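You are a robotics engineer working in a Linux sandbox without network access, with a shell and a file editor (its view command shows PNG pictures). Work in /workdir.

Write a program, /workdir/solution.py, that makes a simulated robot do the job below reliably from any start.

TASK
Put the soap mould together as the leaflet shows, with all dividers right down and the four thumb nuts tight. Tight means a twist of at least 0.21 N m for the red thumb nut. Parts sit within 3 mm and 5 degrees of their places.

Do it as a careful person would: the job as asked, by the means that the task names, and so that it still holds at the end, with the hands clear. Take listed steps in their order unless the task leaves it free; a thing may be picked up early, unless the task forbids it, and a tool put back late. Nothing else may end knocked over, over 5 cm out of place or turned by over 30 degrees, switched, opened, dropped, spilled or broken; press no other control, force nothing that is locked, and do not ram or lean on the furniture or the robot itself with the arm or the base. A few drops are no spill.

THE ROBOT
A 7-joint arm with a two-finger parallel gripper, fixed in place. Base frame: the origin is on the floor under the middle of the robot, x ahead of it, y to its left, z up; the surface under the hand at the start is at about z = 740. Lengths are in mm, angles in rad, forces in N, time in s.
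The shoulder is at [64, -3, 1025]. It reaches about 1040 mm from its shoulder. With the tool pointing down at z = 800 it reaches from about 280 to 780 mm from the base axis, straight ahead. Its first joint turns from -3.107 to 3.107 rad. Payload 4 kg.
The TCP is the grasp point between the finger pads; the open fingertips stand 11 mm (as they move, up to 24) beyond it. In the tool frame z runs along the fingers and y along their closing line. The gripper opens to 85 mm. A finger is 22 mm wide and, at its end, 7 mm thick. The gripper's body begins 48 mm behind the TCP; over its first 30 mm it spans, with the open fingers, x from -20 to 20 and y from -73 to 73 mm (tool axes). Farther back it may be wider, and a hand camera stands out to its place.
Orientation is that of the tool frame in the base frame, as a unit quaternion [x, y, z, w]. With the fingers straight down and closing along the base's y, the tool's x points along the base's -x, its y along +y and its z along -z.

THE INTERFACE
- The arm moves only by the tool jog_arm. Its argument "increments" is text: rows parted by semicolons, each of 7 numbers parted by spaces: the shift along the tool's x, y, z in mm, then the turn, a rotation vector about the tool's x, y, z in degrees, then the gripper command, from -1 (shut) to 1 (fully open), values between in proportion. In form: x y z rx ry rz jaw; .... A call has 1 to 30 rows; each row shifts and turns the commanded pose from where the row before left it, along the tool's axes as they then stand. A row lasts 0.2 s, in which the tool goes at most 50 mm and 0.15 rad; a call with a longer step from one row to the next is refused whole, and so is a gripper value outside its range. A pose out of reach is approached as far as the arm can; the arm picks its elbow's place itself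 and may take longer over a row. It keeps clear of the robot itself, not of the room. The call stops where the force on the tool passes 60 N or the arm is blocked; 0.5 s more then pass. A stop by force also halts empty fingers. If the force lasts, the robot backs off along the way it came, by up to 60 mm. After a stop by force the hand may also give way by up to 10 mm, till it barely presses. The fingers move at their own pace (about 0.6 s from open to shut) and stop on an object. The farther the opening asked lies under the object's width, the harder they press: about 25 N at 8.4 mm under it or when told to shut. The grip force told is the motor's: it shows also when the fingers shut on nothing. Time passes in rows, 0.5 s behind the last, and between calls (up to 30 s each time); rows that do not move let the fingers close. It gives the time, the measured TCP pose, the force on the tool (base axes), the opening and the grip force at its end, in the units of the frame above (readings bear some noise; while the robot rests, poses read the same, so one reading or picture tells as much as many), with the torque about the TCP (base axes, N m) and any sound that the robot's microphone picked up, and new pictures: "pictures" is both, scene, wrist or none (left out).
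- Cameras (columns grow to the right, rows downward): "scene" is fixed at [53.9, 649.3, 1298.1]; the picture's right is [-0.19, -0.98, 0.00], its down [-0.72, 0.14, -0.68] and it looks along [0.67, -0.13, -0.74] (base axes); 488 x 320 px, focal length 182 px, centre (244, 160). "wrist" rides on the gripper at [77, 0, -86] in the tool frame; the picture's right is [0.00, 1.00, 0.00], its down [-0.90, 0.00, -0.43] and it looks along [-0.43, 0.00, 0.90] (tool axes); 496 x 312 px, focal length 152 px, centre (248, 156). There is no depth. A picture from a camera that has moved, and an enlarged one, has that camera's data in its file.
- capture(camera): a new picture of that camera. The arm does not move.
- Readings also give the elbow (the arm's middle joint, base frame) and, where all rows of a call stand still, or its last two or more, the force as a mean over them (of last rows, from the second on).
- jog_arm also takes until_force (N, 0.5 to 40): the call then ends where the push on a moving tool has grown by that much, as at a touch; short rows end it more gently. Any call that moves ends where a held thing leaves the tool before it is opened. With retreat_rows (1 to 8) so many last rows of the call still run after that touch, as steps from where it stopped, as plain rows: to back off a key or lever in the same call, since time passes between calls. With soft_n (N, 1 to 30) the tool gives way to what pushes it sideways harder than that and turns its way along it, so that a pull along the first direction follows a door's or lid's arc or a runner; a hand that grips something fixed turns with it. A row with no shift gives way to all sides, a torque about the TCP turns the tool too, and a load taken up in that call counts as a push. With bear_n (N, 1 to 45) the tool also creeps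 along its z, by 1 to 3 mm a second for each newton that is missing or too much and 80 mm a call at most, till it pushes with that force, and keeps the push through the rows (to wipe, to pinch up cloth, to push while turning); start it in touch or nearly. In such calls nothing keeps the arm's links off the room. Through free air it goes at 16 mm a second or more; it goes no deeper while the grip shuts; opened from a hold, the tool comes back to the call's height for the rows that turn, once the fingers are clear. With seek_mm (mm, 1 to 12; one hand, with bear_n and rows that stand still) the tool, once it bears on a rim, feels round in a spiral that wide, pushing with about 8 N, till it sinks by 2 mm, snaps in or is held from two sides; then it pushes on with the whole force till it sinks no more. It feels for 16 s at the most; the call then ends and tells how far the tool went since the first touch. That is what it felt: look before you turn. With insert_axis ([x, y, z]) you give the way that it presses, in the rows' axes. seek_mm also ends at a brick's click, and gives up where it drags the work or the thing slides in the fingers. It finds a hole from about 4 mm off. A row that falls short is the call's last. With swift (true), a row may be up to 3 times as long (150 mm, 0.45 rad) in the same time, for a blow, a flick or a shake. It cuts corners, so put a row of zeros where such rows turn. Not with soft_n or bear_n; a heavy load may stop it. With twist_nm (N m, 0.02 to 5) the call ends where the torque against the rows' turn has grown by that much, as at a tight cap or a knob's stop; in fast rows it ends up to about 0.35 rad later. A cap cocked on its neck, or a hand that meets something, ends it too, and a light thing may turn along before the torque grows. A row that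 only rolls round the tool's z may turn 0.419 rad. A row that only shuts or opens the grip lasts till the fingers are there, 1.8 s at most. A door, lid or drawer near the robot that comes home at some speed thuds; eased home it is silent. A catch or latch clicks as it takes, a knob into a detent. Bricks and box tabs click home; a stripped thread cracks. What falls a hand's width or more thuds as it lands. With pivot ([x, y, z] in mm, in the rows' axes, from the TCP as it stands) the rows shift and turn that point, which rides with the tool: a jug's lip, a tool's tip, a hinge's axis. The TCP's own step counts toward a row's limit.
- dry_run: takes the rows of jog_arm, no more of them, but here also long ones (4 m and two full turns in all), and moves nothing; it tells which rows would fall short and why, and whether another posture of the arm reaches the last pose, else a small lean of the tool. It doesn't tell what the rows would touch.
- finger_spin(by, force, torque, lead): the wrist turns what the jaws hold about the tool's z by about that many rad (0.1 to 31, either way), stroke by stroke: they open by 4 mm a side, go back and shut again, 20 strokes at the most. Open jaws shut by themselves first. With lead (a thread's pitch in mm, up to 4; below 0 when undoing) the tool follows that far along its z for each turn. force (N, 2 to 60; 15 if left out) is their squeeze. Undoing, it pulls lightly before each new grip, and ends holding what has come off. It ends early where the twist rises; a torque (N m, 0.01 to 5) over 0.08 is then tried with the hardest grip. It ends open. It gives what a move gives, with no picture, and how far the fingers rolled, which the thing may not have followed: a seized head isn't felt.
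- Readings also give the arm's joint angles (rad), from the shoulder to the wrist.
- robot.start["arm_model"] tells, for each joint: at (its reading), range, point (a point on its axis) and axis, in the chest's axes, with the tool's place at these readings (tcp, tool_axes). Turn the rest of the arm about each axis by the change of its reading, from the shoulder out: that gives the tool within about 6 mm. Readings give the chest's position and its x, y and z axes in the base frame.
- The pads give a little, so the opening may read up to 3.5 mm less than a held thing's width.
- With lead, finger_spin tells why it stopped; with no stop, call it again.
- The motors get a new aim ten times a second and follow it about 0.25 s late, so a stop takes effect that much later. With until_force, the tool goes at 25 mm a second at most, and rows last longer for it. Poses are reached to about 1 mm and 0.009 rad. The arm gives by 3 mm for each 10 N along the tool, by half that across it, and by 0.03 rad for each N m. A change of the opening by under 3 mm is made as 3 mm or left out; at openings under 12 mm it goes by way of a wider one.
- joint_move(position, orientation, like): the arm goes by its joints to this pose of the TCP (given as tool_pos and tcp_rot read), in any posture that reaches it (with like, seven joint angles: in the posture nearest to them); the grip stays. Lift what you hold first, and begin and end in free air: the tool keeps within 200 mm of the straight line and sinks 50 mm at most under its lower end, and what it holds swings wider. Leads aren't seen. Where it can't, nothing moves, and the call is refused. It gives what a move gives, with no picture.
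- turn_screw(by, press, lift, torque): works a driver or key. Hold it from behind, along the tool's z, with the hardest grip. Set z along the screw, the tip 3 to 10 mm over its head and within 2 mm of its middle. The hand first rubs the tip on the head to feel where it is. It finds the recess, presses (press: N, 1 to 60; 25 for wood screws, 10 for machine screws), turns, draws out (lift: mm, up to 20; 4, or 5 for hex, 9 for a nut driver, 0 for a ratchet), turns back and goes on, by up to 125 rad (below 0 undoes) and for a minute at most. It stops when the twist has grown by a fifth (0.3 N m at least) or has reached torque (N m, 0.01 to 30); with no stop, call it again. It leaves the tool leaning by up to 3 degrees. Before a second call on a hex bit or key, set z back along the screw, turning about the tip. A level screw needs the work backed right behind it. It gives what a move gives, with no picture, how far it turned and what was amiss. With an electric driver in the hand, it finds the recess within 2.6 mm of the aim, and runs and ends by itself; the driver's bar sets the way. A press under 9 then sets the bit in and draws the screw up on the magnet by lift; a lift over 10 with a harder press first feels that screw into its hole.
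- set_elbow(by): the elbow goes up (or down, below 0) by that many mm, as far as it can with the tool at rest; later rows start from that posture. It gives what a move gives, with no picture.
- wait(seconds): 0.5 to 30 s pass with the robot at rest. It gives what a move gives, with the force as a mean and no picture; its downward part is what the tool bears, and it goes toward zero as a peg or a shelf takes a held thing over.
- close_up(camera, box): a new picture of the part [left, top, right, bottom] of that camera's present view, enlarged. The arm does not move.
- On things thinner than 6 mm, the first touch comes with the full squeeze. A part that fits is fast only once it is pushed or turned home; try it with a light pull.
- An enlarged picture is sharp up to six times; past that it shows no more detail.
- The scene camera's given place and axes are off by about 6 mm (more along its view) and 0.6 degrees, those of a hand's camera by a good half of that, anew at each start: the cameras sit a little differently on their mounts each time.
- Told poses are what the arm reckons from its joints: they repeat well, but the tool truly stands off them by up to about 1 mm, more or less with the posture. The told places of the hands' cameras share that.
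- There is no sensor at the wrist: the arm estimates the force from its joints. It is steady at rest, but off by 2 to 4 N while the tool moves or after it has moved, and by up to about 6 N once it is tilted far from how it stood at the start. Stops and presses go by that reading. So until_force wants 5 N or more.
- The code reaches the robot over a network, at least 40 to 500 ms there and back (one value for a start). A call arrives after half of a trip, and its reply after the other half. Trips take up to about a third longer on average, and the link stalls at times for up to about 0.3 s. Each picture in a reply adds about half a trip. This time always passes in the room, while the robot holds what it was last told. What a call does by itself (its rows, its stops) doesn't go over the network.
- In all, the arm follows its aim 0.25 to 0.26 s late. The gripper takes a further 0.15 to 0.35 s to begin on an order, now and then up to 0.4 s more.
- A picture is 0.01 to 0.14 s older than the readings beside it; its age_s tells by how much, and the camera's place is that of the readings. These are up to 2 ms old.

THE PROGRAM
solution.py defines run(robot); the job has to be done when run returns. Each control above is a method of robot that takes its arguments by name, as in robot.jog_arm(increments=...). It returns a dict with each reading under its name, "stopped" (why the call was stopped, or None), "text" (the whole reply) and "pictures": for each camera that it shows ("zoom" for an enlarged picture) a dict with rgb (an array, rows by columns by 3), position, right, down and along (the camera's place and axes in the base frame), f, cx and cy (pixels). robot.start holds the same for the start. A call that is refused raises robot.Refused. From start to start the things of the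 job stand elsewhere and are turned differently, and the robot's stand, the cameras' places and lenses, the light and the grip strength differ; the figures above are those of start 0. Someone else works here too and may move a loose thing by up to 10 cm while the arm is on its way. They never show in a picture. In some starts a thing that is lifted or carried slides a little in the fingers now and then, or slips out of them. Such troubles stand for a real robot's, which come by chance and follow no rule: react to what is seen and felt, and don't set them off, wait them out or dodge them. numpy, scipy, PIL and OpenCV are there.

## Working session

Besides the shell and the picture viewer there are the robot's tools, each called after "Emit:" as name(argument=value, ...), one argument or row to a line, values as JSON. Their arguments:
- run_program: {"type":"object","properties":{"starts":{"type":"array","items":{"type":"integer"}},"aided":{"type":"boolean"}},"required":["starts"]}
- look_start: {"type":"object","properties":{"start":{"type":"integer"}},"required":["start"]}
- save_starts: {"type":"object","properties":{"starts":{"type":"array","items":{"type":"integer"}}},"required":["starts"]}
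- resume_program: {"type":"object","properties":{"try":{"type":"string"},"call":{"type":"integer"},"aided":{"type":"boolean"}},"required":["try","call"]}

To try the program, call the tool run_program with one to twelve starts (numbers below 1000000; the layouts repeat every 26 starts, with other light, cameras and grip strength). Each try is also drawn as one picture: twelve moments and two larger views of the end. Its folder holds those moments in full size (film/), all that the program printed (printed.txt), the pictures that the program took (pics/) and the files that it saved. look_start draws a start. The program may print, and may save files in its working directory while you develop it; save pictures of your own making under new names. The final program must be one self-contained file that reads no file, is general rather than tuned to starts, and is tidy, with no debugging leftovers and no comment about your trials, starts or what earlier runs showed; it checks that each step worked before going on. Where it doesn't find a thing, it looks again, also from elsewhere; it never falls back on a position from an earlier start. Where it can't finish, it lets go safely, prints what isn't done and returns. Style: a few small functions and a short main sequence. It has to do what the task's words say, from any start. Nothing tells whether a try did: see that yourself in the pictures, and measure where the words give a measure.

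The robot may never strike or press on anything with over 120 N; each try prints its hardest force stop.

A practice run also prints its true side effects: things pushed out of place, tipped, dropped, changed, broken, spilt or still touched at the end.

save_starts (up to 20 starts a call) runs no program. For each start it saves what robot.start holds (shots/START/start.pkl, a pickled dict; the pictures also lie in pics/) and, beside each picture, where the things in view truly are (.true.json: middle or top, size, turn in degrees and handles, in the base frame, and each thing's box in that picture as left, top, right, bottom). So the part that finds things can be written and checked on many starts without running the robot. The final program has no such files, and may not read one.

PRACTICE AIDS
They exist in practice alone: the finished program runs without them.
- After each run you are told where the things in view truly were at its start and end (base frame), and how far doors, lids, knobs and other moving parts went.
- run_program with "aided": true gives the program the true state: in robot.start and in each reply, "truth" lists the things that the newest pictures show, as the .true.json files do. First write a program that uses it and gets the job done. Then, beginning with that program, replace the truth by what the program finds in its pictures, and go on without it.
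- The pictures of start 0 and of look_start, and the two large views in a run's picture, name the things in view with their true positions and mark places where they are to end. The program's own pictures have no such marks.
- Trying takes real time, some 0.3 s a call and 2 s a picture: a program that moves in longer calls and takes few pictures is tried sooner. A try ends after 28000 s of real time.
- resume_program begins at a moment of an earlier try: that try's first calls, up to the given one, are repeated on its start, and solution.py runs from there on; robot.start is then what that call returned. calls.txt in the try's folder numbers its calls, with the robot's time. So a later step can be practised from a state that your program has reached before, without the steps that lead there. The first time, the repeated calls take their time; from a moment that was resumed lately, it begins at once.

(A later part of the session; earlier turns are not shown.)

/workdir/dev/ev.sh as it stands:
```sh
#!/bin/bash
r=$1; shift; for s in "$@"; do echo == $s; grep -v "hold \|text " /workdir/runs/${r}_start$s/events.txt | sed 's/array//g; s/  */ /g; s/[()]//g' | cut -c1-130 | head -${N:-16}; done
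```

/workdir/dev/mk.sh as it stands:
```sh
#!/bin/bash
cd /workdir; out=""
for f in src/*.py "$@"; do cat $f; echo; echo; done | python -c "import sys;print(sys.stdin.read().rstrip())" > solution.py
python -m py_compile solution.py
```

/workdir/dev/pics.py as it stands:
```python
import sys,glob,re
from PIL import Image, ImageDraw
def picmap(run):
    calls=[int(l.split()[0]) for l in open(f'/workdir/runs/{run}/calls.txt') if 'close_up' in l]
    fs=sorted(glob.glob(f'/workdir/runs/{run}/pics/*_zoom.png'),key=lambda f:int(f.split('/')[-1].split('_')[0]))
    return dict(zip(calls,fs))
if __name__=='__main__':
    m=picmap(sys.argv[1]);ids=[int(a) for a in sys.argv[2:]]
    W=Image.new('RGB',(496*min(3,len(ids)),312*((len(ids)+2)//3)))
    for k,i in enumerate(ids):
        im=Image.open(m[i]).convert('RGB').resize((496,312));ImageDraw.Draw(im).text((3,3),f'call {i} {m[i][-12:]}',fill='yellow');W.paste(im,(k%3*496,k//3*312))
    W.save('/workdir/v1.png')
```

Emit:
run_program(
  starts=[1,3,6,12],
  aided=true,
)

```text
start 1: the program ran to its end; ended at 1663 s after 1098 calls; force stops 0; side effects: none; picture: runs/058_start1/film.png
truly, at the start (base frame, mm): soap mould board middle [485.0, 324.0, 788.0], turned -51.0 degrees; long mould wall middle [330.0, 626.0, 765.0], turned -54.0 degrees; short mould wall middle [238.0, 504.0, 765.0], turned -52.0 degrees; long mould wall middle [226.0, 613.0, 765.0], turned -57.0 degrees; short mould wall middle [218.0, 458.0, 765.0], turned -50.0 degrees; white divider middle [756.0, 159.0, 772.0], turned -39.0 degrees; blue divider middle [708.0, 100.0, 772.0], turned -39.0 degrees; clamp bar middle [149.0, 388.0, 746.0], turned 99.0 degrees; white divider middle [780.0, 188.0, 772.0], turned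 -39.0 degrees; blue divider middle [732.0, 129.0, 772.0], turned -39.0 degrees; clamp bar middle [592.0, 40.0, 746.0], turned 164.0 degrees; red thumb nut middle [282.0, 312.0, 748.0], turned -108.0 degrees; red thumb nut middle [295.0, 201.0, 748.0], turned -149.0 degrees; red thumb nut middle [394.0, 172.0, 748.0], turned -57.0 degrees; red thumb nut middle [397.0, 91.0, 748.0], turned 2.0 degrees
truly, at the end (base frame, mm): soap mould board middle [485.0, 324.0, 788.0], turned -51.0 degrees; long mould wall middle [425.0, 276.0, 785.0], turned 129.0 degrees; short mould wall middle [544.0, 249.0, 785.0], turned -141.0 degrees; long mould wall middle [544.0, 373.0, 785.0], turned -51.0 degrees; short mould wall middle [423.0, 399.0, 785.0], turned 39.0 degrees; white divider middle [501.0, 338.0, 784.0], turned 129.0 degrees; blue divider middle [465.0, 347.0, 784.0], turned 39.0 degrees; clamp bar middle [414.0, 411.0, 816.0], turned 39.0 degrees; white divider middle [466.0, 309.0, 784.0], turned -51.0 degrees; blue divider middle [502.0, 300.0, 784.0], turned 39.0 degrees; clamp bar middle [556.0, 237.0, 816.0], turned -141.0 degrees; red thumb nut middle [282.0, 312.0, 748.0], turned -108.0 degrees; red thumb nut middle [355.0, 363.0, 836.0], turned 80.0 degrees; red thumb nut middle [615.0, 285.0, 836.0], turned 120.0 degrees
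seated [0, 1, 2, 3, 4, 5, 6, 7, 8, 9, 10, 11] sim 1662.6 real 1516

start 3: the program ran to its end; ended at 2499 s after 1639 calls; force stops 0; side effects: none; picture: runs/058_start3/film.png
truly, at the start (base frame, mm): soap mould board middle [498.0, 341.0, 788.0], turned -41.0 degrees; long mould wall middle [316.0, 705.0, 765.0], turned 145.0 degrees; short mould wall middle [272.0, 506.0, 765.0], turned -38.0 degrees; long mould wall middle [261.0, 590.0, 765.0], turned -40.0 degrees; short mould wall middle [264.0, 459.0, 765.0], turned -47.0 degrees; white divider middle [716.0, 114.0, 772.0], turned -68.0 degrees; blue divider middle [646.0, 86.0, 772.0], turned -68.0 degrees; clamp bar middle [201.0, 376.0, 746.0], turned -50.0 degrees; white divider middle [751.0, 128.0, 772.0], turned -68.0 degrees; blue divider middle [681.0, 100.0, 772.0], turned -68.0 degrees; clamp bar middle [536.0, 26.0, 746.0], turned -64.0 degrees; red thumb nut middle [204.0, 261.0, 748.0], turned -75.0 degrees; red thumb nut middle [362.0, 131.0, 748.0], turned 37.0 degrees; red thumb nut middle [317.0, 247.0, 748.0], turned -73.0 degrees; red thumb nut middle [432.0, 163.0, 748.0], turned 3.0 degrees; divider holder middle [698.0, 107.0, 751.0], turned -68.0 degrees
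truly, at the end (base frame, mm): soap mould board middle [498.0, 341.0, 788.0], turned -41.0 degrees; long mould wall middle [548.0, 399.0, 785.0], turned -41.0 degrees; short mould wall middle [571.0, 280.0, 785.0], turned -131.0 degrees; long mould wall middle [446.0, 283.0, 785.0], turned 139.0 degrees; short mould wall middle [426.0, 406.0, 785.0], turned 49.0 degrees; white divider middle [513.0, 359.0, 784.0], turned -41.0 degrees; blue divider middle [520.0, 323.0, 784.0], turned -131.0 degrees; clamp bar middle [583.0, 268.0, 816.0], turned -131.0 degrees; white divider middle [483.0, 326.0, 784.0], turned 139.0 degrees; blue divider middle [476.0, 362.0, 784.0], turned -131.0 degrees; clamp bar middle [414.0, 415.0, 816.0], turned -131.0 degrees; red thumb nut middle [204.0, 261.0, 748.0], turned -75.0 degrees; red thumb nut middle [632.0, 325.0, 836.0], turned 140.0 degrees; red thumb nut middle [363.0, 357.0, 836.0], turned 116.0 degrees; red thumb nut middle [432.0, 163.0, 748.0], turned 3.0 degrees
seated [0, 1, 2, 3, 4, 5, 6, 7, 8, 9, 10, 11] sim 2498.6 real 2276

start 6: the program ran to its end; ended at 1270 s after 930 calls; force stops 0; side effects: none; picture: runs/058_start6/film.png
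truly, at the start (base frame, mm): soap mould board middle [526.0, -85.0, 788.0], turned -85.0 degrees; long mould wall middle [685.0, 230.0, 765.0], turned -81.0 degrees; short mould wall middle [576.0, 220.0, 765.0], turned -79.0 degrees; long mould wall middle [529.0, 253.0, 765.0], turned -91.0 degrees; short mould wall middle [463.0, 193.0, 765.0], turned -118.0 degrees; white divider middle [499.0, -396.0, 772.0], turned -84.0 degrees; blue divider middle [423.0, -404.0, 772.0], turned -84.0 degrees; clamp bar middle [341.0, 246.0, 746.0], turned -111.0 degrees; white divider middle [537.0, -392.0, 772.0], turned -84.0 degrees; blue divider middle [461.0, -400.0, 772.0], turned -84.0 degrees; clamp bar middle [344.0, -315.0, 746.0], turned -90.0 degrees; red thumb nut middle [272.0, 36.0, 748.0], turned 75.0 degrees; red thumb nut middle [360.0, 52.0, 748.0], turned -96.0 degrees; red thumb nut middle [354.0, -169.0, 748.0], turned 89.0 degrees; red thumb nut middle [304.0, -180.0, 748.0], turned -25.0 degrees; soap mould leaflet middle [762.0, -216.0, 873.0], turned -88.0 degrees
truly, at the end (base frame, mm): soap mould board middle [526.0, -85.0, 788.0], turned -85.0 degrees; long mould wall middle [449.0, -92.0, 785.0], turned 95.0 degrees; short mould wall middle [535.0, -180.0, 785.0], turned -175.0 degrees; long mould wall middle [603.0, -77.0, 785.0], turned -85.0 degrees; short mould wall middle [517.0, 12.0, 785.0], turned 5.0 degrees; white divider middle [548.0, -82.0, 784.0], turned -85.0 degrees; blue divider middle [523.0, -55.0, 784.0], turned 5.0 degrees; clamp bar middle [537.0, -196.0, 816.0], turned -174.0 degrees; white divider middle [503.0, -87.0, 784.0], turned 95.0 degrees; blue divider middle [529.0, -114.0, 784.0], turned 5.0 degrees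; clamp bar middle [516.0, 27.0, 816.0], turned 5.0 degrees; red thumb nut middle [272.0, 36.0, 748.0], turned 75.0 degrees; red thumb nut middle [643.0, -70.0, 748.0], turned 70.0 degrees; red thumb nut middle [649.0, -146.0, 753.0], turned 92.0 degrees; red thumb nut middle [439.0, 19.0, 836.0], turned 70.0 degrees; soap mould leaflet middle [762.0, -216.0, 873.0], turned -88.0 degrees
seated [0, 1, 2, 3, 4, 5, 6, 7, 8, 9, 10, 11] sim 1269.9 real 1175

start 12: the program ran to its end; ended at 1345 s after 1032 calls; force stops 0; side effects: none; picture: runs/058_start12/film.png
truly, at the start (base frame, mm): soap mould board middle [539.0, 321.0, 788.0], turned -45.0 degrees; long mould wall middle [343.0, 641.0, 765.0], turned -37.0 degrees; short mould wall middle [314.0, 518.0, 765.0], turned -43.0 degrees; long mould wall middle [333.0, 565.0, 765.0], turned -41.0 degrees; short mould wall middle [316.0, 426.0, 765.0], turned -47.0 degrees; white divider middle [713.0, 76.0, 772.0], turned -34.0 degrees; blue divider middle [671.0, 13.0, 772.0], turned -34.0 degrees; clamp bar middle [223.0, 387.0, 746.0], turned -39.0 degrees; white divider middle [734.0, 108.0, 772.0], turned -34.0 degrees; blue divider middle [692.0, 45.0, 772.0], turned -34.0 degrees; clamp bar middle [580.0, 5.0, 746.0], turned 135.0 degrees; red thumb nut middle [341.0, 283.0, 748.0], turned 23.0 degrees; red thumb nut middle [378.0, 228.0, 748.0], turned 74.0 degrees; red thumb nut middle [484.0, 145.0, 748.0], turned 88.0 degrees; red thumb nut middle [553.0, 114.0, 748.0], turned 81.0 degrees; soap mould leaflet middle [676.0, 578.0, 873.0], turned -33.0 degrees
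truly, at the end (base frame, mm): soap mould board middle [539.0, 321.0, 788.0], turned -45.0 degrees; long mould wall middle [594.0, 376.0, 785.0], turned -45.0 degrees; short mould wall middle [472.0, 392.0, 785.0], turned 45.0 degrees; long mould wall middle [484.0, 267.0, 785.0], turned 135.0 degrees; short mould wall middle [607.0, 253.0, 785.0], turned 44.0 degrees; white divider middle [556.0, 338.0, 784.0], turned -46.0 degrees; blue divider middle [519.0, 344.0, 784.0], turned 45.0 degrees; clamp bar middle [619.0, 241.0, 816.0], turned -135.0 degrees; white divider middle [524.0, 307.0, 784.0], turned -46.0 degrees; blue divider middle [560.0, 301.0, 784.0], turned 45.0 degrees; clamp bar middle [461.0, 401.0, 816.0], turned -135.0 degrees; red thumb nut middle [672.0, 295.0, 836.0], turned 138.0 degrees; red thumb nut middle [378.0, 228.0, 748.0], turned 74.0 degrees; red thumb nut middle [406.0, 347.0, 836.0], turned -120.0 degrees; red thumb nut middle [553.0, 114.0, 748.0], turned 81.0 degrees
seated [0, 1, 2, 3, 4, 5, 6, 7, 8, 9, 10, 11] sim 1345.1 real 1308
```

```bash
cd /workdir && N=22 dev/ev.sh 058 1 3 6 12; grep -v "  fit\|truth\|straighten\|PRINT\|\['fit\|plan" runs/058_start6/log.txt | tail -22 | cut -c1-170
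```

```text
== 1
[267] trouble 2 DROPPED [ 20.4 -32.6 -0. -0. -0. 0.1]
[347] lost 81 short wall found [[606., 196., 746.], [ 0., 1., -0.], [ 0.1, -0.5, -0.4]]
[370] trouble 2 the part slipped out of the fingers
[519] drag short wall [606. 195. 746.] [ 0. 1. -0.] [-0.5 -0.87 0. ]
[519] trouble 3 the short wall had to be drawn out first
[603] lost 152 short wall found [[582., 162., 746.], [ 0., 1., -0.], [ 0.1, -0.4, -0.4]]
[767] trouble 4 DROPPED [ 0.4 1.5 -0. 0. 0. -0. ]
[847] lost 204 white divider found [[504., 335., 808.], [0.28, 0. , 0.96], [ 0.1, -0.2, -1.2]]
[1045] trouble 6 DROPPED [-12.5 29.1 -0. 0. 0. -0. ]
[1118] lost 273 blue divider found [[483., 354., 810.], [-0.02, 1. , -0.01], [-0.2, -0.4, -0.5]]
[1168] rest blue divider [119.6 -76.1 74.1] yaw 50 lean 4.1 'err', [-0.1, -0.2, 0.1], 4 after 6, [810.0, 858.0]
[1230] placed 6 blue divider True [-1.9 0.8 0.1 -0. 0.2 0.1]
[1519] trouble 11 DROPPED [ 1.6 -0.4 0. -0. 0. 0. ]
[1581] lost 405 thumb nut found []
== 3
[295] trouble 2 DROPPED [ 12.1 -19.7 -0. -0. 0. 0. ]
[382] lost 82 short wall found [[630., 228., 746.], [-0., 1., -0.], [0.4, 0.8, 0.4]]
[485] drag short wall [630. 228. 746.] [-0. 1. -0.] [0.77 0.64 0. ]
[485] trouble 3 the short wall had to be drawn out first
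[579] lost 135 short wall found [[668., 251., 746.], [ 0. , -1. , 0.01], [0.4, 0.2, 0.3]]
[732] placed 3 short wall False [-0.9 -0.3 1.4 -0.5 1.4 -0.2]
[732] trouble 3 the short wall is not where it was put
[821] lost 193 short wall found [[425., 405., 785.], [-0., -0., 1.], [ 0.4, 0.2, -0.1]]
[948] trouble 4 DROPPED [24.2 17.6 0. 0. -0. -0. ]
[1031] lost 241 white divider found [[529., 368., 810.], [0.29, 0. , 0.96], [ 0.2, -0.4, 0.2]]
[1245] trouble 6 DROPPED [-5.7 -7.5 0. -0. 0. 0. ]
[1328] lost 310 blue divider found [[554., 312., 811.], [-0.02, -1. , -0.06], [ 0.5, -0.2, 0.5]]
[1364] trouble 6 the fingers missed the blue divider
[1453] lost 334 blue divider found [[535., 327., 811.], [-0.02, -1. , -0. ], [0.3, 0.2, 0.2]]
[1515] rest blue divider [-105.6 -76.4 73.8] yaw 70 lean 4.2 'err', [-0.6, 0. , -0.1], 4 after 5, [810.0, 858.0]
[1653] trouble 6 the blue divider does not go in
[1736] lost 388 blue divider found [[519., 321., 814.], [0.27, 0. , 0.96], [-0. , 0.4, 0.3]]
[1859] trouble 6 the blue divider does not go in
[1937] lost 438 blue divider found [[520., 321., 814.], [0.27, 0. , 0.96], [-0.3, -0.2, 0.3]]
[2300] trouble 10 DROPPED [ 14.7 -12.9 -0. 0. -0. -0. ]
[2393] lost 566 thumb nut found [[359., 378., 829.], [0.07, 0.01, 1. ], [ 0. , 0.4, -0.6]]
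== 6
[319] trouble 3 DROPPED [-12.7 29.9 -0. -0. -0. -0.1]
[396] lost 99 short wall found [[530., 9., 804.], [ 0.53, 0.85, -0. ], [-0.3, 0. , 0.5]]
[404] short [ -58.4 -108. 26.7 -0.1 0.1 0. ] [0.925, 1.426, 1.108, 0.646, 0.124, 2.053, -0.817]
[499] trouble 4 DROPPED [ 10.8 -16.6 -0. 0. -0. -0. ]
[579] lost 147 white divider found [[533., -93., 811.], [-0.3 , -0.01, 0.96], [-0.4, -0.2, 0.7]]
[758] trouble 6 DROPPED [-8.9 12.6 0. -0. 0. -0.1]
[827] lost 216 blue divider found [[ 523., -102., 833.], [0.02, 0. , 1. ], [-0.3, 0.4, 0.2]]
[1127] trouble 11 DROPPED [ 2. -1.4 0. 0. 0. 0. ]
[1182] lost 342 thumb nut found []
== 12
[235] trouble 2 DROPPED [-0.6 1.8 -0. 0. 0. -0. ]
[301] lost 81 short wall found [[611., 246., 816.], [-0., 1., -0.], [-0. , -0.8, -0.4]]
[504] trouble 4 DROPPED [-0.6 4.2 0. -0. 0. -0. ]
[576] lost 152 white divider found [[554., 342., 809.], [0.29, 0.01, 0.96], [ 0.2, -0.7, -1.1]]
[646] placed 4 white divider True [-2.3 -0.2 0.1 -0.2 0. -0.2]
[805] trouble 7 DROPPED [ 8.1 -5.2 -0. 0. -0. 0. ]
[870] lost 249 blue divider found [[530., 321., 810.], [ 0.02, -1. , -0. ], [ 0.4, -1.1, -0.7]]
[919] rest blue divider [-117.4 -76.4 74.5] yaw -70 lean 4.4 'err', [-0.4, -0.6, -0.3], 4 after 4, [810.0, 858.0]
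[1085] placed 9 clamp bar False [-0.6 1.2 4.9 1.2 3.1 -0.4]
[1171] trouble 10 DROPPED [-39.8 3.3 0. 0. 0. 0.1]
[1252] lost 362 thumb nut found [[430., 315., 818.], [0.06, 0.02, 1. ], [ 0.4, -0.7, -0.4]]
[1222 c884]   feel {'force': 8, 'step': 6} False left [-0.29 -0.17 -0.26] [-0.03  0.23 -0.18] F [1.9, 0.0, 1.7] w 38.0
[1223 c886]   feel {'force': 8} False left [-0.35 -0.24  0.03] [-0.01  0.11 -0.18] F [1.1, -0.3, 1.0] w 38.0
[1226 c887]   feel {'force': 8, 'step': 4} False left [-0.15 -0.04 -0.37] [-0.03  0.23 -0.18] F [2.3, -0.2, 2.2] w 38.0
[1227 c888]   grip 0 26.0 27.6 F [2.6, -0.1, 2.4] J [0.124, 0.56, -0.061, 2.314, 0.122, 0.272, -0.035] pred [0.   0.27 0.09]
[1235 c896]   HOLD 355 thumb nut changed [-1.8  0.   1.5 -0.   0.  -0. ] true-est [ 2.74  0.33 -2.7 ] (0, [875.0, 891.0])
[1235 c896] EVENT hold thumb nut changed [-1.8  1.5  0. ] err [ 2.7  0.3 -2.7]
[1240 c901]   feel {'force': 6, 'step': 4} False left [ 0.08 -0.73 -0.37] [-0.08 -0.01  0.  ] F [-0.4, 0.0, 2.0] w 25.6
[1240 c904]   HOLD 357 thumb nut changed [ 0.  0.  0. -0. -0. -0.] true-est [ 2.07 -0.08 -2.3 ] (0, [849.0, 865.0])
[1240 c904] EVENT hold thumb nut changed [ 0.  0. -0.] err [ 2.1 -0.1 -2.3]
[1244 c910]   feel {'force': 6, 'step': 1.3} False left [-0.28 -0.85 -0.25] [-0.08 -0.01 -0.01] F [0.4, 0.0, 2.5] w 25.6
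[1246 c911]   feel {'force': 6, 'step': 1.3} False left [-0.58 -0.55 -0.25] [-0.08 -0.01 -0.01] F [0.2, 1.0, 1.4] w 25.6
[1248 c912]   feel {'force': 6, 'step': 1.3} True left [-0.48 -0.55 -4.15] [-0.08 -0.01 -0.01] F [1.7, 0.1, 1.1] w 25.6
[1249 c916]   HOLD 359 thumb nut changed [ 0.  0. -0.  0.  0. -0.] true-est [ 2.48  0.21 -2.5 ] (0, [839.0, 855.0])
[1249 c916] EVENT hold thumb nut changed [ 0. -0.  0.] err [ 2.5  0.2 -2.5]
[1253 c918]   feel {'force': 6, 'step': 1.3} True left [-1.14 -0.32 -4.15] [-0.08 -0.01 -0.01] F [0.2, 0.2, 2.9] w 25.6
[1254 c922]   HOLD 360 thumb nut changed [ 0.  0. -0.  0.  0.  0.] true-est [ 2.2  -0.33 -2.1 ] (0, [839.0, 855.0])
[1254 c922] EVENT hold thumb nut changed [ 0. -0.  0.] err [ 2.2 -0.3 -2.1]
[1258 c924]   feel {'force': 6, 'step': 1.3} False left [-1.72  0.02 -4.25] [ 0.26  0.1  -0.01] F [1.4, -0.8, 6.7] w 25.6
[1259 c925] EVENT text heard: thud
[1259 c925]   grip 36 36.0 0.0 F [1.9, -1.3, 0.9] J [-0.426, 0.826, -0.201, 1.23, 0.169, 1.098, 1.454] pred [-0.    1.09  1.56]
[1260 c926]   grip 36.0 36.0 0.0 F [1.9, -1.4, 0.9] J [-0.426, 0.826, -0.201, 1.23, 0.169, 1.098, 1.454] pred [-0.    1.09  1.56]
[1263 c928]   grip 46.0 46.0 0.1 F [0.0, 0.4, -0.3] J [-0.428, 0.782, -0.208, 1.178, 0.162, 1.194, 1.461] pred [-0.    1.18  1.56]
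```

```bash
cd /workdir && python dev/pics.py 058_start6 890 891 895 896 903 904; grep -h "HOLD.*thumb nut" runs/0[2-5]*/log.txt | sed 's/[][]/ /g' | awk '{c=sqrt($8*$8+$10*$10); n++; if(c>0.1){print $8,$10,"| err",$15,$16,$17}} END{print n}' | tail -40; cat dev/h6.py | head -40
```

```text
-0.16 -0.29 | err 1.04 0.28 -1.68
-0.06 -2.08 | err -0.48 0.04 -0.
0.1 0.3 | err -0.84 -0.36 0.17
-0.1 -0.01 | err -0.29 0.15 0.22
0.19 -1.49 | err -1.53 0.33 1.19
0.02 0.31 | err -1.64 -0.3 2.11
0.19 0.22 | err -0.52 -0.25 -0.21
-0.03 -2.4 | err 0.6 -0.51 -0.77
0.03 -3.31 | err 0.13 -0.41 -0.63
0.21 0.31 | err 0.19 0.07 -0.09
-0.9 0.9 | err 0.83 0.73 -1.13
-1.2 1.2 | err 2.29 0.8 -2.22
-1.8 1.5 | err 2.74 0.33 -2.7
203
from showfit import *
import time,types,collections
S=src('80');S=S[S.index('def check_hold'):S.index('def lift')].replace("    if score < 0.25:","    SC[0]=score,len(points)\n    if score < 0.25:");SC=[0];exec(S)
R=collections.defaultdict(list)
for run in sys.argv[1:]:
    L=get(run);h=None
    for i,f in enumerate(L):
        cam=lambda V:types.SimpleNamespace(centre_column=lambda:V)
        if f['kind']=='fit' and len(f['others'])==0 and len(f['views'])==3 and f['shape']!='board':
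            V=views(f);b=types.SimpleNamespace(camera=cam(V),held=Part(SH[f['shape']],None),hold=inv(V[0].tool)@f['p0']);measure_hold(b)
        if f['kind']!='hold': continue
        V=views(f);b.camera=cam(V)
        try: check_hold(b)
        except Trouble: print('TROUBLE',run,i)
        if not f['truth']: continue
        e=[(np.array(f['truth']['centre'])-Part(b.held.shape,V[0].tool@h).middle)@V[0].tool[:3,:3] for h in(f['h1'],b.hold)]
        d=gap(f['h1'],b.hold)/[1,1,1,DEG,DEG,DEG];R[f['shape']].append(np.r_[e[0],e[1],SC[0]])
        if abs(d).max()>.6 or SC[0][0]<.33: print(run,i,f['shape'],np.round(SC[0],2),'diff',d.round(1),'err old/new',e[0].round(1),e[1].round(1))
for k,v in R.items(): print(k,len(v),np.sqrt(np.mean(np.square(v),0))[:6].round(2),np.min(v,0)[6:])
```

View /workdir/v1.png

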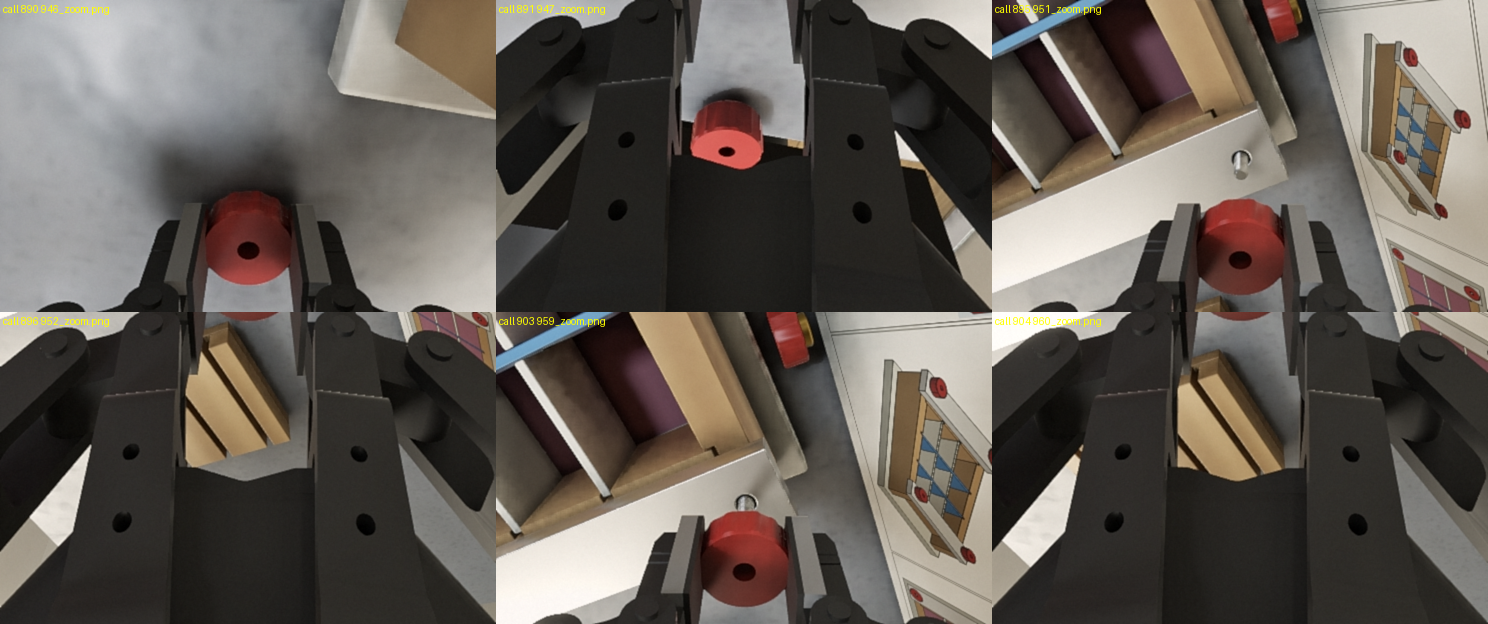

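```bash
cd /workdir && dev/mk.sh && wc -l solution.py && cat src/10_geom.py src/20_shapes.py src/30_arm.py src/40_camera.py
```

```text
1450 solution.py
"""Assembles the soap mould: long walls, short walls, white and blue dividers, clamp bars, thumb nuts.

Poses are 4 x 4 matrices in the base frame (mm). A part's frame lies in the middle of its top face,
x along its length and z up; a wall's grooves are on its +y side.
"""
import itertools
from collections import namedtuple
from functools import cached_property

import cv2
import numpy as np
from scipy.ndimage import gaussian_filter1d
from scipy.spatial.transform import Rotation

DEG = np.pi / 180


class Trouble(Exception):
    """A step did not work out."""


def attempt(step, *arguments):
    """Runs a step and returns whether it went through. What stopped it is printed."""
    try:
        step(*arguments)
    except Exception as trouble:
        print(f"{step.__name__}: {trouble}.")
        return False
    return True


# ---------------------------------------------------------------- poses

def shift(x=0.0, y=0.0, z=0.0):
    pose = np.eye(4)
    pose[:3, 3] = x, y, z
    return pose


def turn(x=0.0, y=0.0, z=0.0):
    pose = np.eye(4)
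    pose[:3, :3] = Rotation.from_rotvec([x, y, z]).as_matrix()
    return pose


def twist(six):
    return shift(*six[:3]) @ turn(*six[3:])


def gap(a, b):
    """Shift and rotation vector that lead from pose a to pose b, in a's axes."""
    step = inv(a) @ b
    return np.r_[step[:3, 3], Rotation.from_matrix(step[:3, :3]).as_rotvec()]


def separation(a, b):
    """How far two poses are apart, with a radian counting as 100 mm."""
    return norm(gap(a, b) * [1, 1, 1, 100, 100, 100])


def blend(a, b, share):
    return a @ twist(gap(a, b) * share)


def apply(pose, points):
    return np.asarray(points, float) @ pose[:3, :3].T + pose[:3, 3]


def heading(pose):
    return np.arctan2(pose[1, 0], pose[0, 0])


def tilt(tool):
    """How far a tool pose is from pointing straight down."""
    return np.arccos(np.clip(-tool[2, 2], -1, 1))


def unit(vectors):
    return vectors / np.maximum(norm(vectors, axis=-1, keepdims=True), 1e-9)


def corner_angle(a, b, opposite):
    """The angle between two sides of a triangle."""
    return np.arccos(np.clip((a * a + b * b - opposite * opposite) / (2 * a * b), -1, 1))


def wrap(angle):
    return (angle + np.pi) % (2 * np.pi) - np.pi


def raised(pose, height):
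    return shift(z=height) @ pose


inv, norm = np.linalg.inv, np.linalg.norm
DOWN = turn(x=np.pi)
HALF_TURN, QUARTER_TURN = turn(z=np.pi), turn(z=np.pi / 2)

# ---------------------------------------------------------------- the parts

def box(x, y, z):
    """The lower and the upper corner of a box, from its range along each axis."""
    return np.sort(np.array([x, y, z], float).T, axis=0)


def within(points, boxes):
    points, boxes = np.asarray(points)[..., None, :], np.reshape(boxes, (-1, 2, 3))
    return ((points > boxes[:, 0]) & (points < boxes[:, 1])).all(-1).any(-1)


def distances(points, boxes):
    """Distance from each point to the nearest box, below zero inside it."""
    outside = np.maximum(boxes[:, 0] - points[:, None], points[:, None] - boxes[:, 1])
    return (norm(np.maximum(outside, 0), axis=2) + np.minimum(outside.max(2), 0)).min(1)


class Shape:
    """A solid made of boxes, and points on its edges: place, direction, the two faces' normals, and rounding."""

    def __init__(self, name, size, colour):
        self.name, self.size, self.colour = name, np.array(size, float), colour
        self.bounds = box((-size[0] / 2, size[0] / 2), (-size[1] / 2, size[1] / 2), (-size[2], 0))
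        self.boxes, self.edges, self.rounding = np.zeros((0, 2, 3)), np.zeros((0, 5, 3)), 0.0

    def line(self, start, end, faces=((0, 0, 1), (0, 0, 1)), rounding=0.0):
        start, end = np.array(start, float), np.array(end, float)
        length = norm(end - start)
        count = int(2 * np.sqrt(length / 4)) + 1
        for share in (np.arange(count) + 0.5) / count:
            place = start + (end - start) * (1.2 + share * (length - 2.4)) / length
            self.edges = np.r_[self.edges, [[place, (end - start) / length, *faces, [rounding] * 3]]]

    def block(self, cuts=(), rounding=0.0):
        self.rounding = rounding
        corners = np.clip(np.vstack([self.bounds, *cuts]), *self.bounds)
        marks = [np.unique(column) for column in corners.T]
        for cell in itertools.product(*[zip(column, column[1:]) for column in marks]):
            if not within(box(*cell).mean(0), cuts):
                self.boxes = np.r_[self.boxes, [box(*cell)]]
        for cell, axis, signs in itertools.product(self.boxes, range(3), itertools.product((-1, 1), repeat=2)):
            along, *faces = np.roll(np.eye(3), -axis, 0) * np.c_[[1, *signs]]
            half = (cell[1] - cell[0]) / 2
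            middle = cell.mean(0) + sum(faces) * half
            if not within(middle + 0.1 * np.array([faces[0] - faces[1], faces[1] - faces[0]]), self.boxes).any():
                self.line(middle - along * half, middle + along * half, faces, rounding)
        return self

    def rings(self, centres, radius, count=12):
        """The rims of round holes or hubs, on the top face and on the bottom face."""
        for (x, y), angle, side in itertools.product(centres, np.arange(count) * 2 * np.pi / count, (1, -1)):
            out, up = np.array([np.cos(angle), np.sin(angle), 0]), [0, 0, side]
            place = [x, y, self.size[2] * (side - 1) / 2] + out * radius
            self.edges = np.r_[self.edges, [[place, np.cross(up, out), up, up, [0] * 3]]]
        return self

    def rods(self, centres, radius, heights):
        for x, y in centres:
            for side in (-1, 1):
                self.line((x, y, heights[0]), (x, y, heights[1]), np.zeros((2, 3)), side * radius)
            stout = 0.7 * radius
            self.boxes = np.r_[self.boxes, [box((x - stout, x + stout), (y - stout, y + stout), heights)]]
        return self

    def patch(self, x, y):
        corners = [(x, y, 0), (-x, y, 0), (-x, -y, 0), (x, -y, 0)]
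        for start, end in zip(corners, corners[1:] + corners[:1]):
            self.line(start, end)
        return self


def slots(places, width, y=(-99, 99), z=(-99, 99)):
    return [box((x - width / 2, x + width / 2), y, z) for x in places]


POSTS = [(x, y) for x in (-112, 112) for y in (-76.5, 76.5)]
POST_HEIGHT = 76
BOARD = Shape("board", (280, 200, 20), "white").block(rounding=1.5).patch(90, 67.5).rods(POSTS, 3, (0, POST_HEIGHT))
PAD = Shape("pad", (180, 135, 0), "pink").patch(90, 67.5)
LONG_WALL = Shape("long wall", (260, 18, 50), "wood").block(
    slots((-96, 96), 13.2, y=(4, 9)) + slots((-30, 30), 5.2, y=(4, 9)), 0.5).rings([(-112, 0), (112, 0)], 3.8)
SHORT_WALL = Shape("short wall", (142, 12, 50), "wood").block(slots((-22.5, 22.5), 5.2, y=(2, 6)), 0.5)
WHITE = Shape("white divider", (186, 4, 48), "white").block(slots((-30, 30), 5.2, z=(-24, 0)), 0.3)
BLUE = Shape("blue divider", (142, 4, 48), "blue").block(slots((-22.5, 22.5), 5.2, z=(-48, -24)), 0.3)
BAR = Shape("clamp bar", (184, 36, 12), "metal").block(rounding=0.5).rings([(-76.5, 0), (76.5, 0)], 4)
NUT = Shape("thumb nut", (28, 28, 16), "red").rings([(0, 0)], 13.6, 24).rings([(0, 0)], 3.3).rods([(0, 0)], 14, (-16, 0))
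HOLDER = Shape("holder", (150, 120, 22), "wood").block(slots((-57, -19, 19, 57), 6, z=(-14, 0)))
STANDING = {LONG_WALL: 50, SHORT_WALL: 50, BLUE: 56, WHITE: 56, BAR: 12, NUT: 16}  # tops above the table as laid out
SEATS = ([(LONG_WALL, side @ shift(0, -76.5, 50)) for side in (np.eye(4), HALF_TURN)]
         + [(SHORT_WALL, side @ shift(96, 0, 50) @ QUARTER_TURN) for side in (np.eye(4), HALF_TURN)]
         + [(WHITE, side @ shift(0, 22.5, 48)) for side in (np.eye(4), HALF_TURN)]
         + [(BLUE, side @ shift(30, 0, 48) @ QUARTER_TURN) for side in (np.eye(4), HALF_TURN)]
         + [(BAR, side @ shift(112, 0, 62) @ QUARTER_TURN) for side in (np.eye(4), HALF_TURN)]
         + [(NUT, shift(*POSTS[corner], 78)) for corner in (0, 3, 1, 2)])


def symmetries(shape):
    """The turns that leave a part as it was."""
    over = shift(z=-shape.size[2]) @ turn(y=np.pi)
    if "wall" in shape.name:
        return [np.eye(4), over]
    spins = [turn(z=angle * DEG) for angle in range(0, 360, 15 if shape is NUT else 180)]
    return spins + [spin @ over for spin in spins if "divider" not in shape.name]


def hand_boxes(opening):
    """Boxes round the camera, the body, the fingers and their links, in the tool frame."""
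    tip, pad = fingertip(opening), opening / 2
    boxes = [box((20, 100), (-35, 35), (-115, -70)), box((-45, 45), (-60, 60), (-300, -78)),
             box((-20, 20), (-73, 73), (-78, -56))]
    for side in (-1, 1):
        boxes += [box((-11, 11), (side * pad, side * (pad + 8)), (tip - 15, tip)),
                  box((-11, 11), (side * pad, side * (pad + 14)), (tip - 38, tip - 15)),
                  box((-20, 20), (side * (pad + 1.5), side * (pad + 32)), (-56, tip - 37))]
    return np.array(boxes)


def fingertip(opening):
    return 24.5 - 13.4 * ((opening - 12) / 73) ** 2


class Part:
    def __init__(self, shape, pose):
        self.shape, self.pose = shape, pose

    @property
    def middle(self):
        return apply(self.pose, self.shape.bounds.mean(0))

    @property
    def outline(self):
        return apply(self.pose, self.shape.edges[:, 0])

    @property
    def core(self):
        """Points spread through the inside of the part's bounds."""
        shares = np.array(list(itertools.product(np.linspace(0.1, 0.9, 9), (0.3, 0.7), (0.3, 0.7))))
        return apply(self.pose, self.shape.bounds[0] + shares * self.shape.size)

    def distances(self, points):
        return distances(apply(inv(self.pose), points), self.shape.boxes)

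    def clashes(self, others):
        return any(within(apply(inv(b.pose), a.core), b.shape.boxes).mean() > 0.08
                   for other in others for a, b in ((self, other), (other, self)))

    def error(self, pose):
        """How far the part's ends are from those of the pose: along it, across it and in height."""
        ends = [[side * self.shape.size[0] / 2, 0, 0] for side in (-1, 1)]
        ends = np.zeros((1, 3)) if self.shape is NUT else ends
        return min((abs(apply(inv(pose) @ self.pose @ same, ends) - ends).max(0) for same in symmetries(self.shape)), key=norm)

# ---------------------------------------------------------------- the arm

ROW_UNITS = np.array([1, 1, 1, DEG, DEG, DEG])


class Arm:
    """Moves the tool to absolute poses. The aim is the pose that the motors are holding, averaged over the readings."""

    def __init__(self, robot):
        self.robot = robot
        self.read(robot.start)
        self.resync()
        self.jaw, self.gripped = 85.0, 0.0
        model = robot.start["arm_model"]
        joints = np.array(model["point"]) + robot.start["chest position"]
        self.shoulder = np.r_[joints[0, :2], joints[1, 2]]
        self.hand_length = norm(joints[5] - robot.start["chest position"] - model["tcp"])
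        self.links = fore, upper = norm(joints[5] - joints[3]), norm(joints[3] - joints[1])
        folded = np.sqrt(upper ** 2 + fore ** 2 + 2 * upper * fore * np.cos(model["range"][3][1]))
        self.span = folded + 8, upper + fore - 3

    def read(self, reply):
        self.reply = reply
        self.pose = shift(*reply["tool_pos"]) @ turn(*Rotation.from_quat(reply["tcp_rot"]).as_rotvec())
        self.width = reply["grip_width"]

    def resync(self):
        self.aim, self.samples = self.pose, 1

    def bearing(self, point):
        return np.arctan2(point[1] - self.shoulder[1], point[0] - self.shoulder[0])

    def wrist(self, pose):
        return pose[:3, 3] - pose[:3, 2] * self.hand_length

    def wrist_angles(self, pose):
        """About the angles that the last three joints have at this tool pose, with the elbow up."""
        ahead = self.wrist(pose) - self.shoulder
        slope = np.arctan2(norm(ahead[:2]), ahead[2]) + corner_angle(norm(ahead), *self.links)
        hand = inv(turn(z=np.arctan2(ahead[1], ahead[0])) @ turn(y=slope)) @ pose @ HALF_TURN
        return np.array([np.arctan2(hand[1, 2], hand[0, 2]), np.arccos(hand[2, 2]), -np.arctan2(hand[2, 1], -hand[2, 0])])

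    def in_reach(self, pose, pivot=None):
        """The pose, leant about the pivot as little as brings it into reach."""
        pivot = pose[:3, 3] if pivot is None else pivot
        hand, back = self.wrist(pose) - pivot, self.shoulder - pivot
        distance = norm(hand - back)
        now, wanted = corner_angle(norm(hand), norm(back), np.array([distance, np.clip(distance, *self.span)]))
        return shift(*pivot) @ turn(*unit(np.cross(back, hand)) * (wanted - now)) @ shift(*-pivot) @ pose

    def send(self, poses, **options):
        """One call with a row for each pose. What a row loses by rounding, the next one makes up for."""
        leg, rows = [self.aim], []
        for pose in poses:
            row = gap(leg[-1], pose) / ROW_UNITS
            row = np.r_[row[:3].round(1), row[3:].round(2)]
            leg.append(leg[-1] @ twist(row * ROW_UNITS))
            rows.append(" ".join(f"{value:.2f}" for value in row) + f" {self.jaw / 42.5 - 1:.4f}")
        self.read(self.robot.jog_arm(increments=";".join(rows), **options))
        self.aim, stopped = leg[-1], self.reply["stopped"]
        if stopped:
            passed = [blend(a, b, share) for a, b in zip(leg, leg[1:]) for share in np.linspace(0, 1, 21)]
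            self.aim = min(passed, key=lambda pose: separation(pose, self.pose))
            if "as much as was asked" not in stopped:
                self.resync()
        if self.width < self.gripped - 2.5:
            raise Trouble("the part slipped out of the fingers")
        return stopped

    def follow(self, poses, step=40.0, **options):
        """Goes through the poses in straight lines. Returns whether a force ended the move."""
        path = []
        for start, end in zip([self.aim, *poses], poses):
            six = gap(start, end)
            count = int(max(norm(six[:3]) / step, norm(six[3:]) / 0.13)) + 1
            path += [blend(start, end, (i + 1) / count) for i in range(count)]
        path += [path[-1]] * 2
        stopped = any(self.send(path[first:first + 30], **options) for first in range(0, len(path), 30))
        if norm(gap(self.aim, self.pose)[:3]) > 2.5:
            self.resync()
        elif not stopped and not options:
            self.samples = min(self.samples + 1, 8)
            self.aim = blend(self.aim, self.pose, 1 / self.samples)
        return stopped

    def go(self, *poses, **options):
        """A move through free air."""
        if self.follow(poses, **options):
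            raise Trouble("the arm was stopped: " + self.reply["stopped"])

    def feel(self, *poses, force=7.0, step=3.0):
        """A slow move that ends at a touch. Returns whether it touched."""
        if separation(self.pose, poses[0]) > 100:
            raise Trouble("the arm has not got to where it was sent")
        return self.follow(poses, step, until_force=force)

    def grip(self, opening):
        self.jaw = float(np.clip(opening, 0, 85))
        self.read(self.robot.jog_arm(increments=f"0 0 0 0 0 0 {self.jaw / 42.5 - 1:.4f}"))
        self.gripped = 0.0 if opening else self.width

    @property
    def askew(self):
        """Whether the elbow has wandered far round to one side."""
        return abs(self.reply["joint angles"][0] - self.bearing(self.wrist(self.pose))) > 1.2

    def straighten(self):
        """Takes the plain elbow-up posture, with the hand high above the table."""
        bearing = self.bearing(self.pose[:3, 3])
        self.follow(self.route(self.cartesian([400, bearing, 1090, 0, 0, 0, 0]), 1090))
        facing = np.clip(self.reply["joint angles"][6], -2.2, 2.2)
        for radius, height in ((380, 1090), (330, 1150), (450, 1120)):
            home = self.cartesian([radius, bearing, height, facing, 0, 0, 0])
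            try:
                self.read(self.robot.joint_move(position=home[:3, 3].tolist(),
                                                orientation=Rotation.from_matrix(home[:3, :3]).as_quat().tolist(),
                                                like=[float(bearing), 0.2, 0, 1.5, 0, 1.4, float(facing)]))
                break
            except self.robot.Refused:
                self.read(self.robot.set_elbow(by=150))
        self.resync()

    def spin(self, **options):
        """Turns a nut. Returns why that stopped."""
        self.read(self.robot.finger_spin(**options))
        self.resync()
        self.jaw, self.gripped = self.width, 0.0
        return self.reply["stopped"] or ""

    def polar(self, pose):
        """Radius, bearing, height, heading against the bearing, and lean of a tool pose."""
        bearing = self.bearing(pose[:3, 3])
        axis = np.cross([0, 0, -1], pose[:3, 2])
        lean = axis * np.arctan2(norm(axis), -pose[2, 2]) / max(norm(axis), 1e-9)
        facing = wrap(heading(turn(*-lean) @ pose) - bearing)
        radius = norm(pose[:2, 3] - self.shoulder[:2])
        return np.r_[radius, bearing, pose[2, 3], facing, apply(turn(z=-bearing), lean)]

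    def cartesian(self, polar):
        radius, bearing, height, facing = polar[:4]
        place = shift(*self.shoulder[:2]) @ turn(z=bearing) @ shift(radius, 0, height)
        return place @ turn(*polar[4:]) @ turn(z=facing) @ DOWN

    def route(self, goal, height, radius=np.inf):
        """Poses that rise to the height, swing round the shoulder within the radius and come down at the goal."""
        start, end = self.polar(self.aim), self.polar(goal)
        for polar, roll in ((start, self.reply["joint angles"][6]), (end, self.wrist_angles(goal)[2])):
            polar[3] = roll + wrap(polar[3] - roll)
        corners = [start, start.copy(), start.copy(), end.copy(), end.copy(), end]
        for corner in corners[1:5]:
            corner[2] = max(corner[2], height)
        for corner in corners[2:4]:
            corner[0] = min(corner[0], radius)
        poses = []
        for a, b in zip(corners, corners[1:]):
            count = int(np.ceil(norm((b - a) * [1, max(a[0], b[0]), 1, 280, 280, 280, 280]) / 35))
            poses += [self.in_reach(self.cartesian(a + (b - a) * (i + 1) / count)) for i in range(count)]
        return poses or [goal]


# ---------------------------------------------------------------- pictures

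COLOURS = {  # ranges of log(red / green), of log(blue / green) and of green
    "wood": box((0.03, 0.33), (-0.6, -0.11), (15, 256)), "blue": box((-0.8, -0.13), (0.07, 0.6), (15, 256)),
    "red": box((0.3, 2), (-0.4, 0.1), (-1, 256)), "pink": box((0.18, 0.6), (0.02, 0.3), (30, 256)),
    "white": box((-0.1, 0.14), (-0.2, 0.12), (70, 256)), "metal": box((-0.1, 0.14), (-0.17, 0.12), (40, 256))}


def camera_pose(picture):
    pose = shift(*picture["position"])
    axes = np.column_stack([picture["right"], picture["down"], picture["along"]])
    pose[:3, :3] = Rotation.from_matrix(axes).as_matrix()
    return pose


def edge_field(image, clear):
    """For each pixel a vector at twice its gradient's angle, whose length nears 1 for gradients well above clear."""
    image = cv2.GaussianBlur(image, (0, 0), 0.6)
    x, y = cv2.Sobel(image, -1, 1, 0) / 8, cv2.Sobel(image, -1, 0, 1) / 8
    field = np.dstack([(x * x - y * y).sum(2), (2 * x * y).sum(2)])
    return field / (norm(field, axis=2, keepdims=True) + np.float32(clear ** 2))


def sample(image, pixels):
    """The image's values at the pixels."""
    flat = (pixels.reshape(-1, 2) - 0.5).astype(np.float32)
    rows = np.resize(flat, (len(flat) // 256 + 1, 256, 2))
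    values = cv2.remap(image, rows, None, cv2.INTER_LINEAR, borderMode=cv2.BORDER_REPLICATE)
    return values.reshape(-1, image.shape[2])[:len(flat)].reshape(*pixels.shape[:-1], image.shape[2])


def coloured(colours, name):
    red, green, blue = np.moveaxis(np.log(colours + 20.0), -1, 0)
    return within(np.stack([red - green, blue - green, colours[..., 1]], -1), COLOURS[name])


class View:
    """One picture, with the poses of the camera and of the hand that it was taken with."""

    def __init__(self, picture, tool=None, mount=None, opening=0.0):
        self.image = np.asarray(picture["rgb"])
        self.focal, self.centre = picture["f"], np.array([picture["cx"], picture["cy"]])
        self.tool, self.opening = tool, opening
        self.pose = camera_pose(picture) if tool is None else tool @ mount

    def project(self, points):
        local = apply(inv(self.pose), points)
        depth = np.maximum(local[..., 2], 1e-3)
        return self.centre + self.focal * local[..., :2] / depth[..., None], depth

    def contains(self, pixels, margin=2):
        return ((pixels > margin) & (pixels < np.array(self.image.shape[1::-1]) - margin)).all(-1)

    def on_level(self, pixels, height):
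        """The points at this height that the pixels show."""
        flat = (pixels - self.centre) / self.focal
        rays = flat @ self.pose[:3, :2].T + self.pose[:3, 2]
        return self.pose[:3, 3] + rays * ((height - self.pose[2, 3]) / np.minimum(rays[..., 2], -0.05))[..., None]

    def colours(self, pixels):
        return sample(self.image.astype(np.float32), pixels)

    @cached_property
    def edges(self):
        return edge_field(np.log(self.image.astype(np.float32) + 20), 0.03)

    @cached_property
    def broad_edges(self):
        return cv2.GaussianBlur(self.edges, (0, 0), 1.0)

    @cached_property
    def segments(self):
        """The two ends of each straight edge in brightness or in hue."""
        logs = np.log(self.image + 20.0)
        layers = logs.mean(2) * 95 - 280, (logs[..., 0] - logs[..., 2]) * 150 + 128
        found = [cv2.createLineSegmentDetector().detect(np.clip(layer, 0, 255).astype(np.uint8))[0] for layer in layers]
        ends = np.vstack([np.zeros((0, 1, 4))] + [each for each in found if each is not None]).reshape(-1, 2, 2) + 0.5
        return ends[norm(ends[:, 1] - ends[:, 0], axis=1) > 25]


class Camera:
    """The wrist camera. Its mount starts as told and is corrected by calibration."""

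    def __init__(self, arm):
        self.arm, self.picture = arm, arm.robot.start["pictures"]["wrist"]
        self.told_mount = self.mount = inv(arm.pose) @ camera_pose(self.picture)
        self.size = np.array(np.shape(self.picture["rgb"])[1::-1])

    def tile(self, box):
        picture = self.arm.robot.close_up(camera="wrist", box=[int(round(edge)) for edge in box])["pictures"]["zoom"]
        return View(picture, camera_pose(picture) @ inv(self.told_mount), self.mount, self.arm.width)

    def cover(self, low, high, zoom):
        """The boxes of overlapping enlarged pictures that cover this part of the camera's field."""
        overlap = 0.02 * self.size
        size = np.round(self.size / zoom + overlap)
        counts = np.maximum(np.ceil((high - low - overlap) / (size - overlap)), 1).astype(int)
        stride = (high - low - size) / np.maximum(counts - 1, 1)
        corners = [(low + high - size) / 2 + stride * (cell - (counts - 1) / 2) for cell in np.ndindex(*counts)]
        return [np.r_[corner, corner + size] for corner in np.clip(np.round(corners), 0, self.size - size)]

    def centre_column(self):
        """Enlarged pictures of the strip in which a held part shows."""
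        return [self.tile(box) for box in self.cover(self.size * [0.5, 0], self.size * [0.5, 1], 3)]

    def shoot(self, points, zoom):
        """Enlarged pictures of those of the points that are in the camera's field."""
        whole = View(self.picture, self.arm.pose, self.mount)
        pixels = whole.project(points)[0]
        pixels = pixels[whole.contains(pixels)]
        if not len(pixels):
            return []
        boxes = self.cover(np.maximum(pixels.min(0) - 6, 0), np.minimum(pixels.max(0) + 6, self.size), zoom)
        return [self.tile(box) for box in boxes if ((pixels > box[:2]) & (pixels < box[2:])).all(1).sum() >= 3]
```

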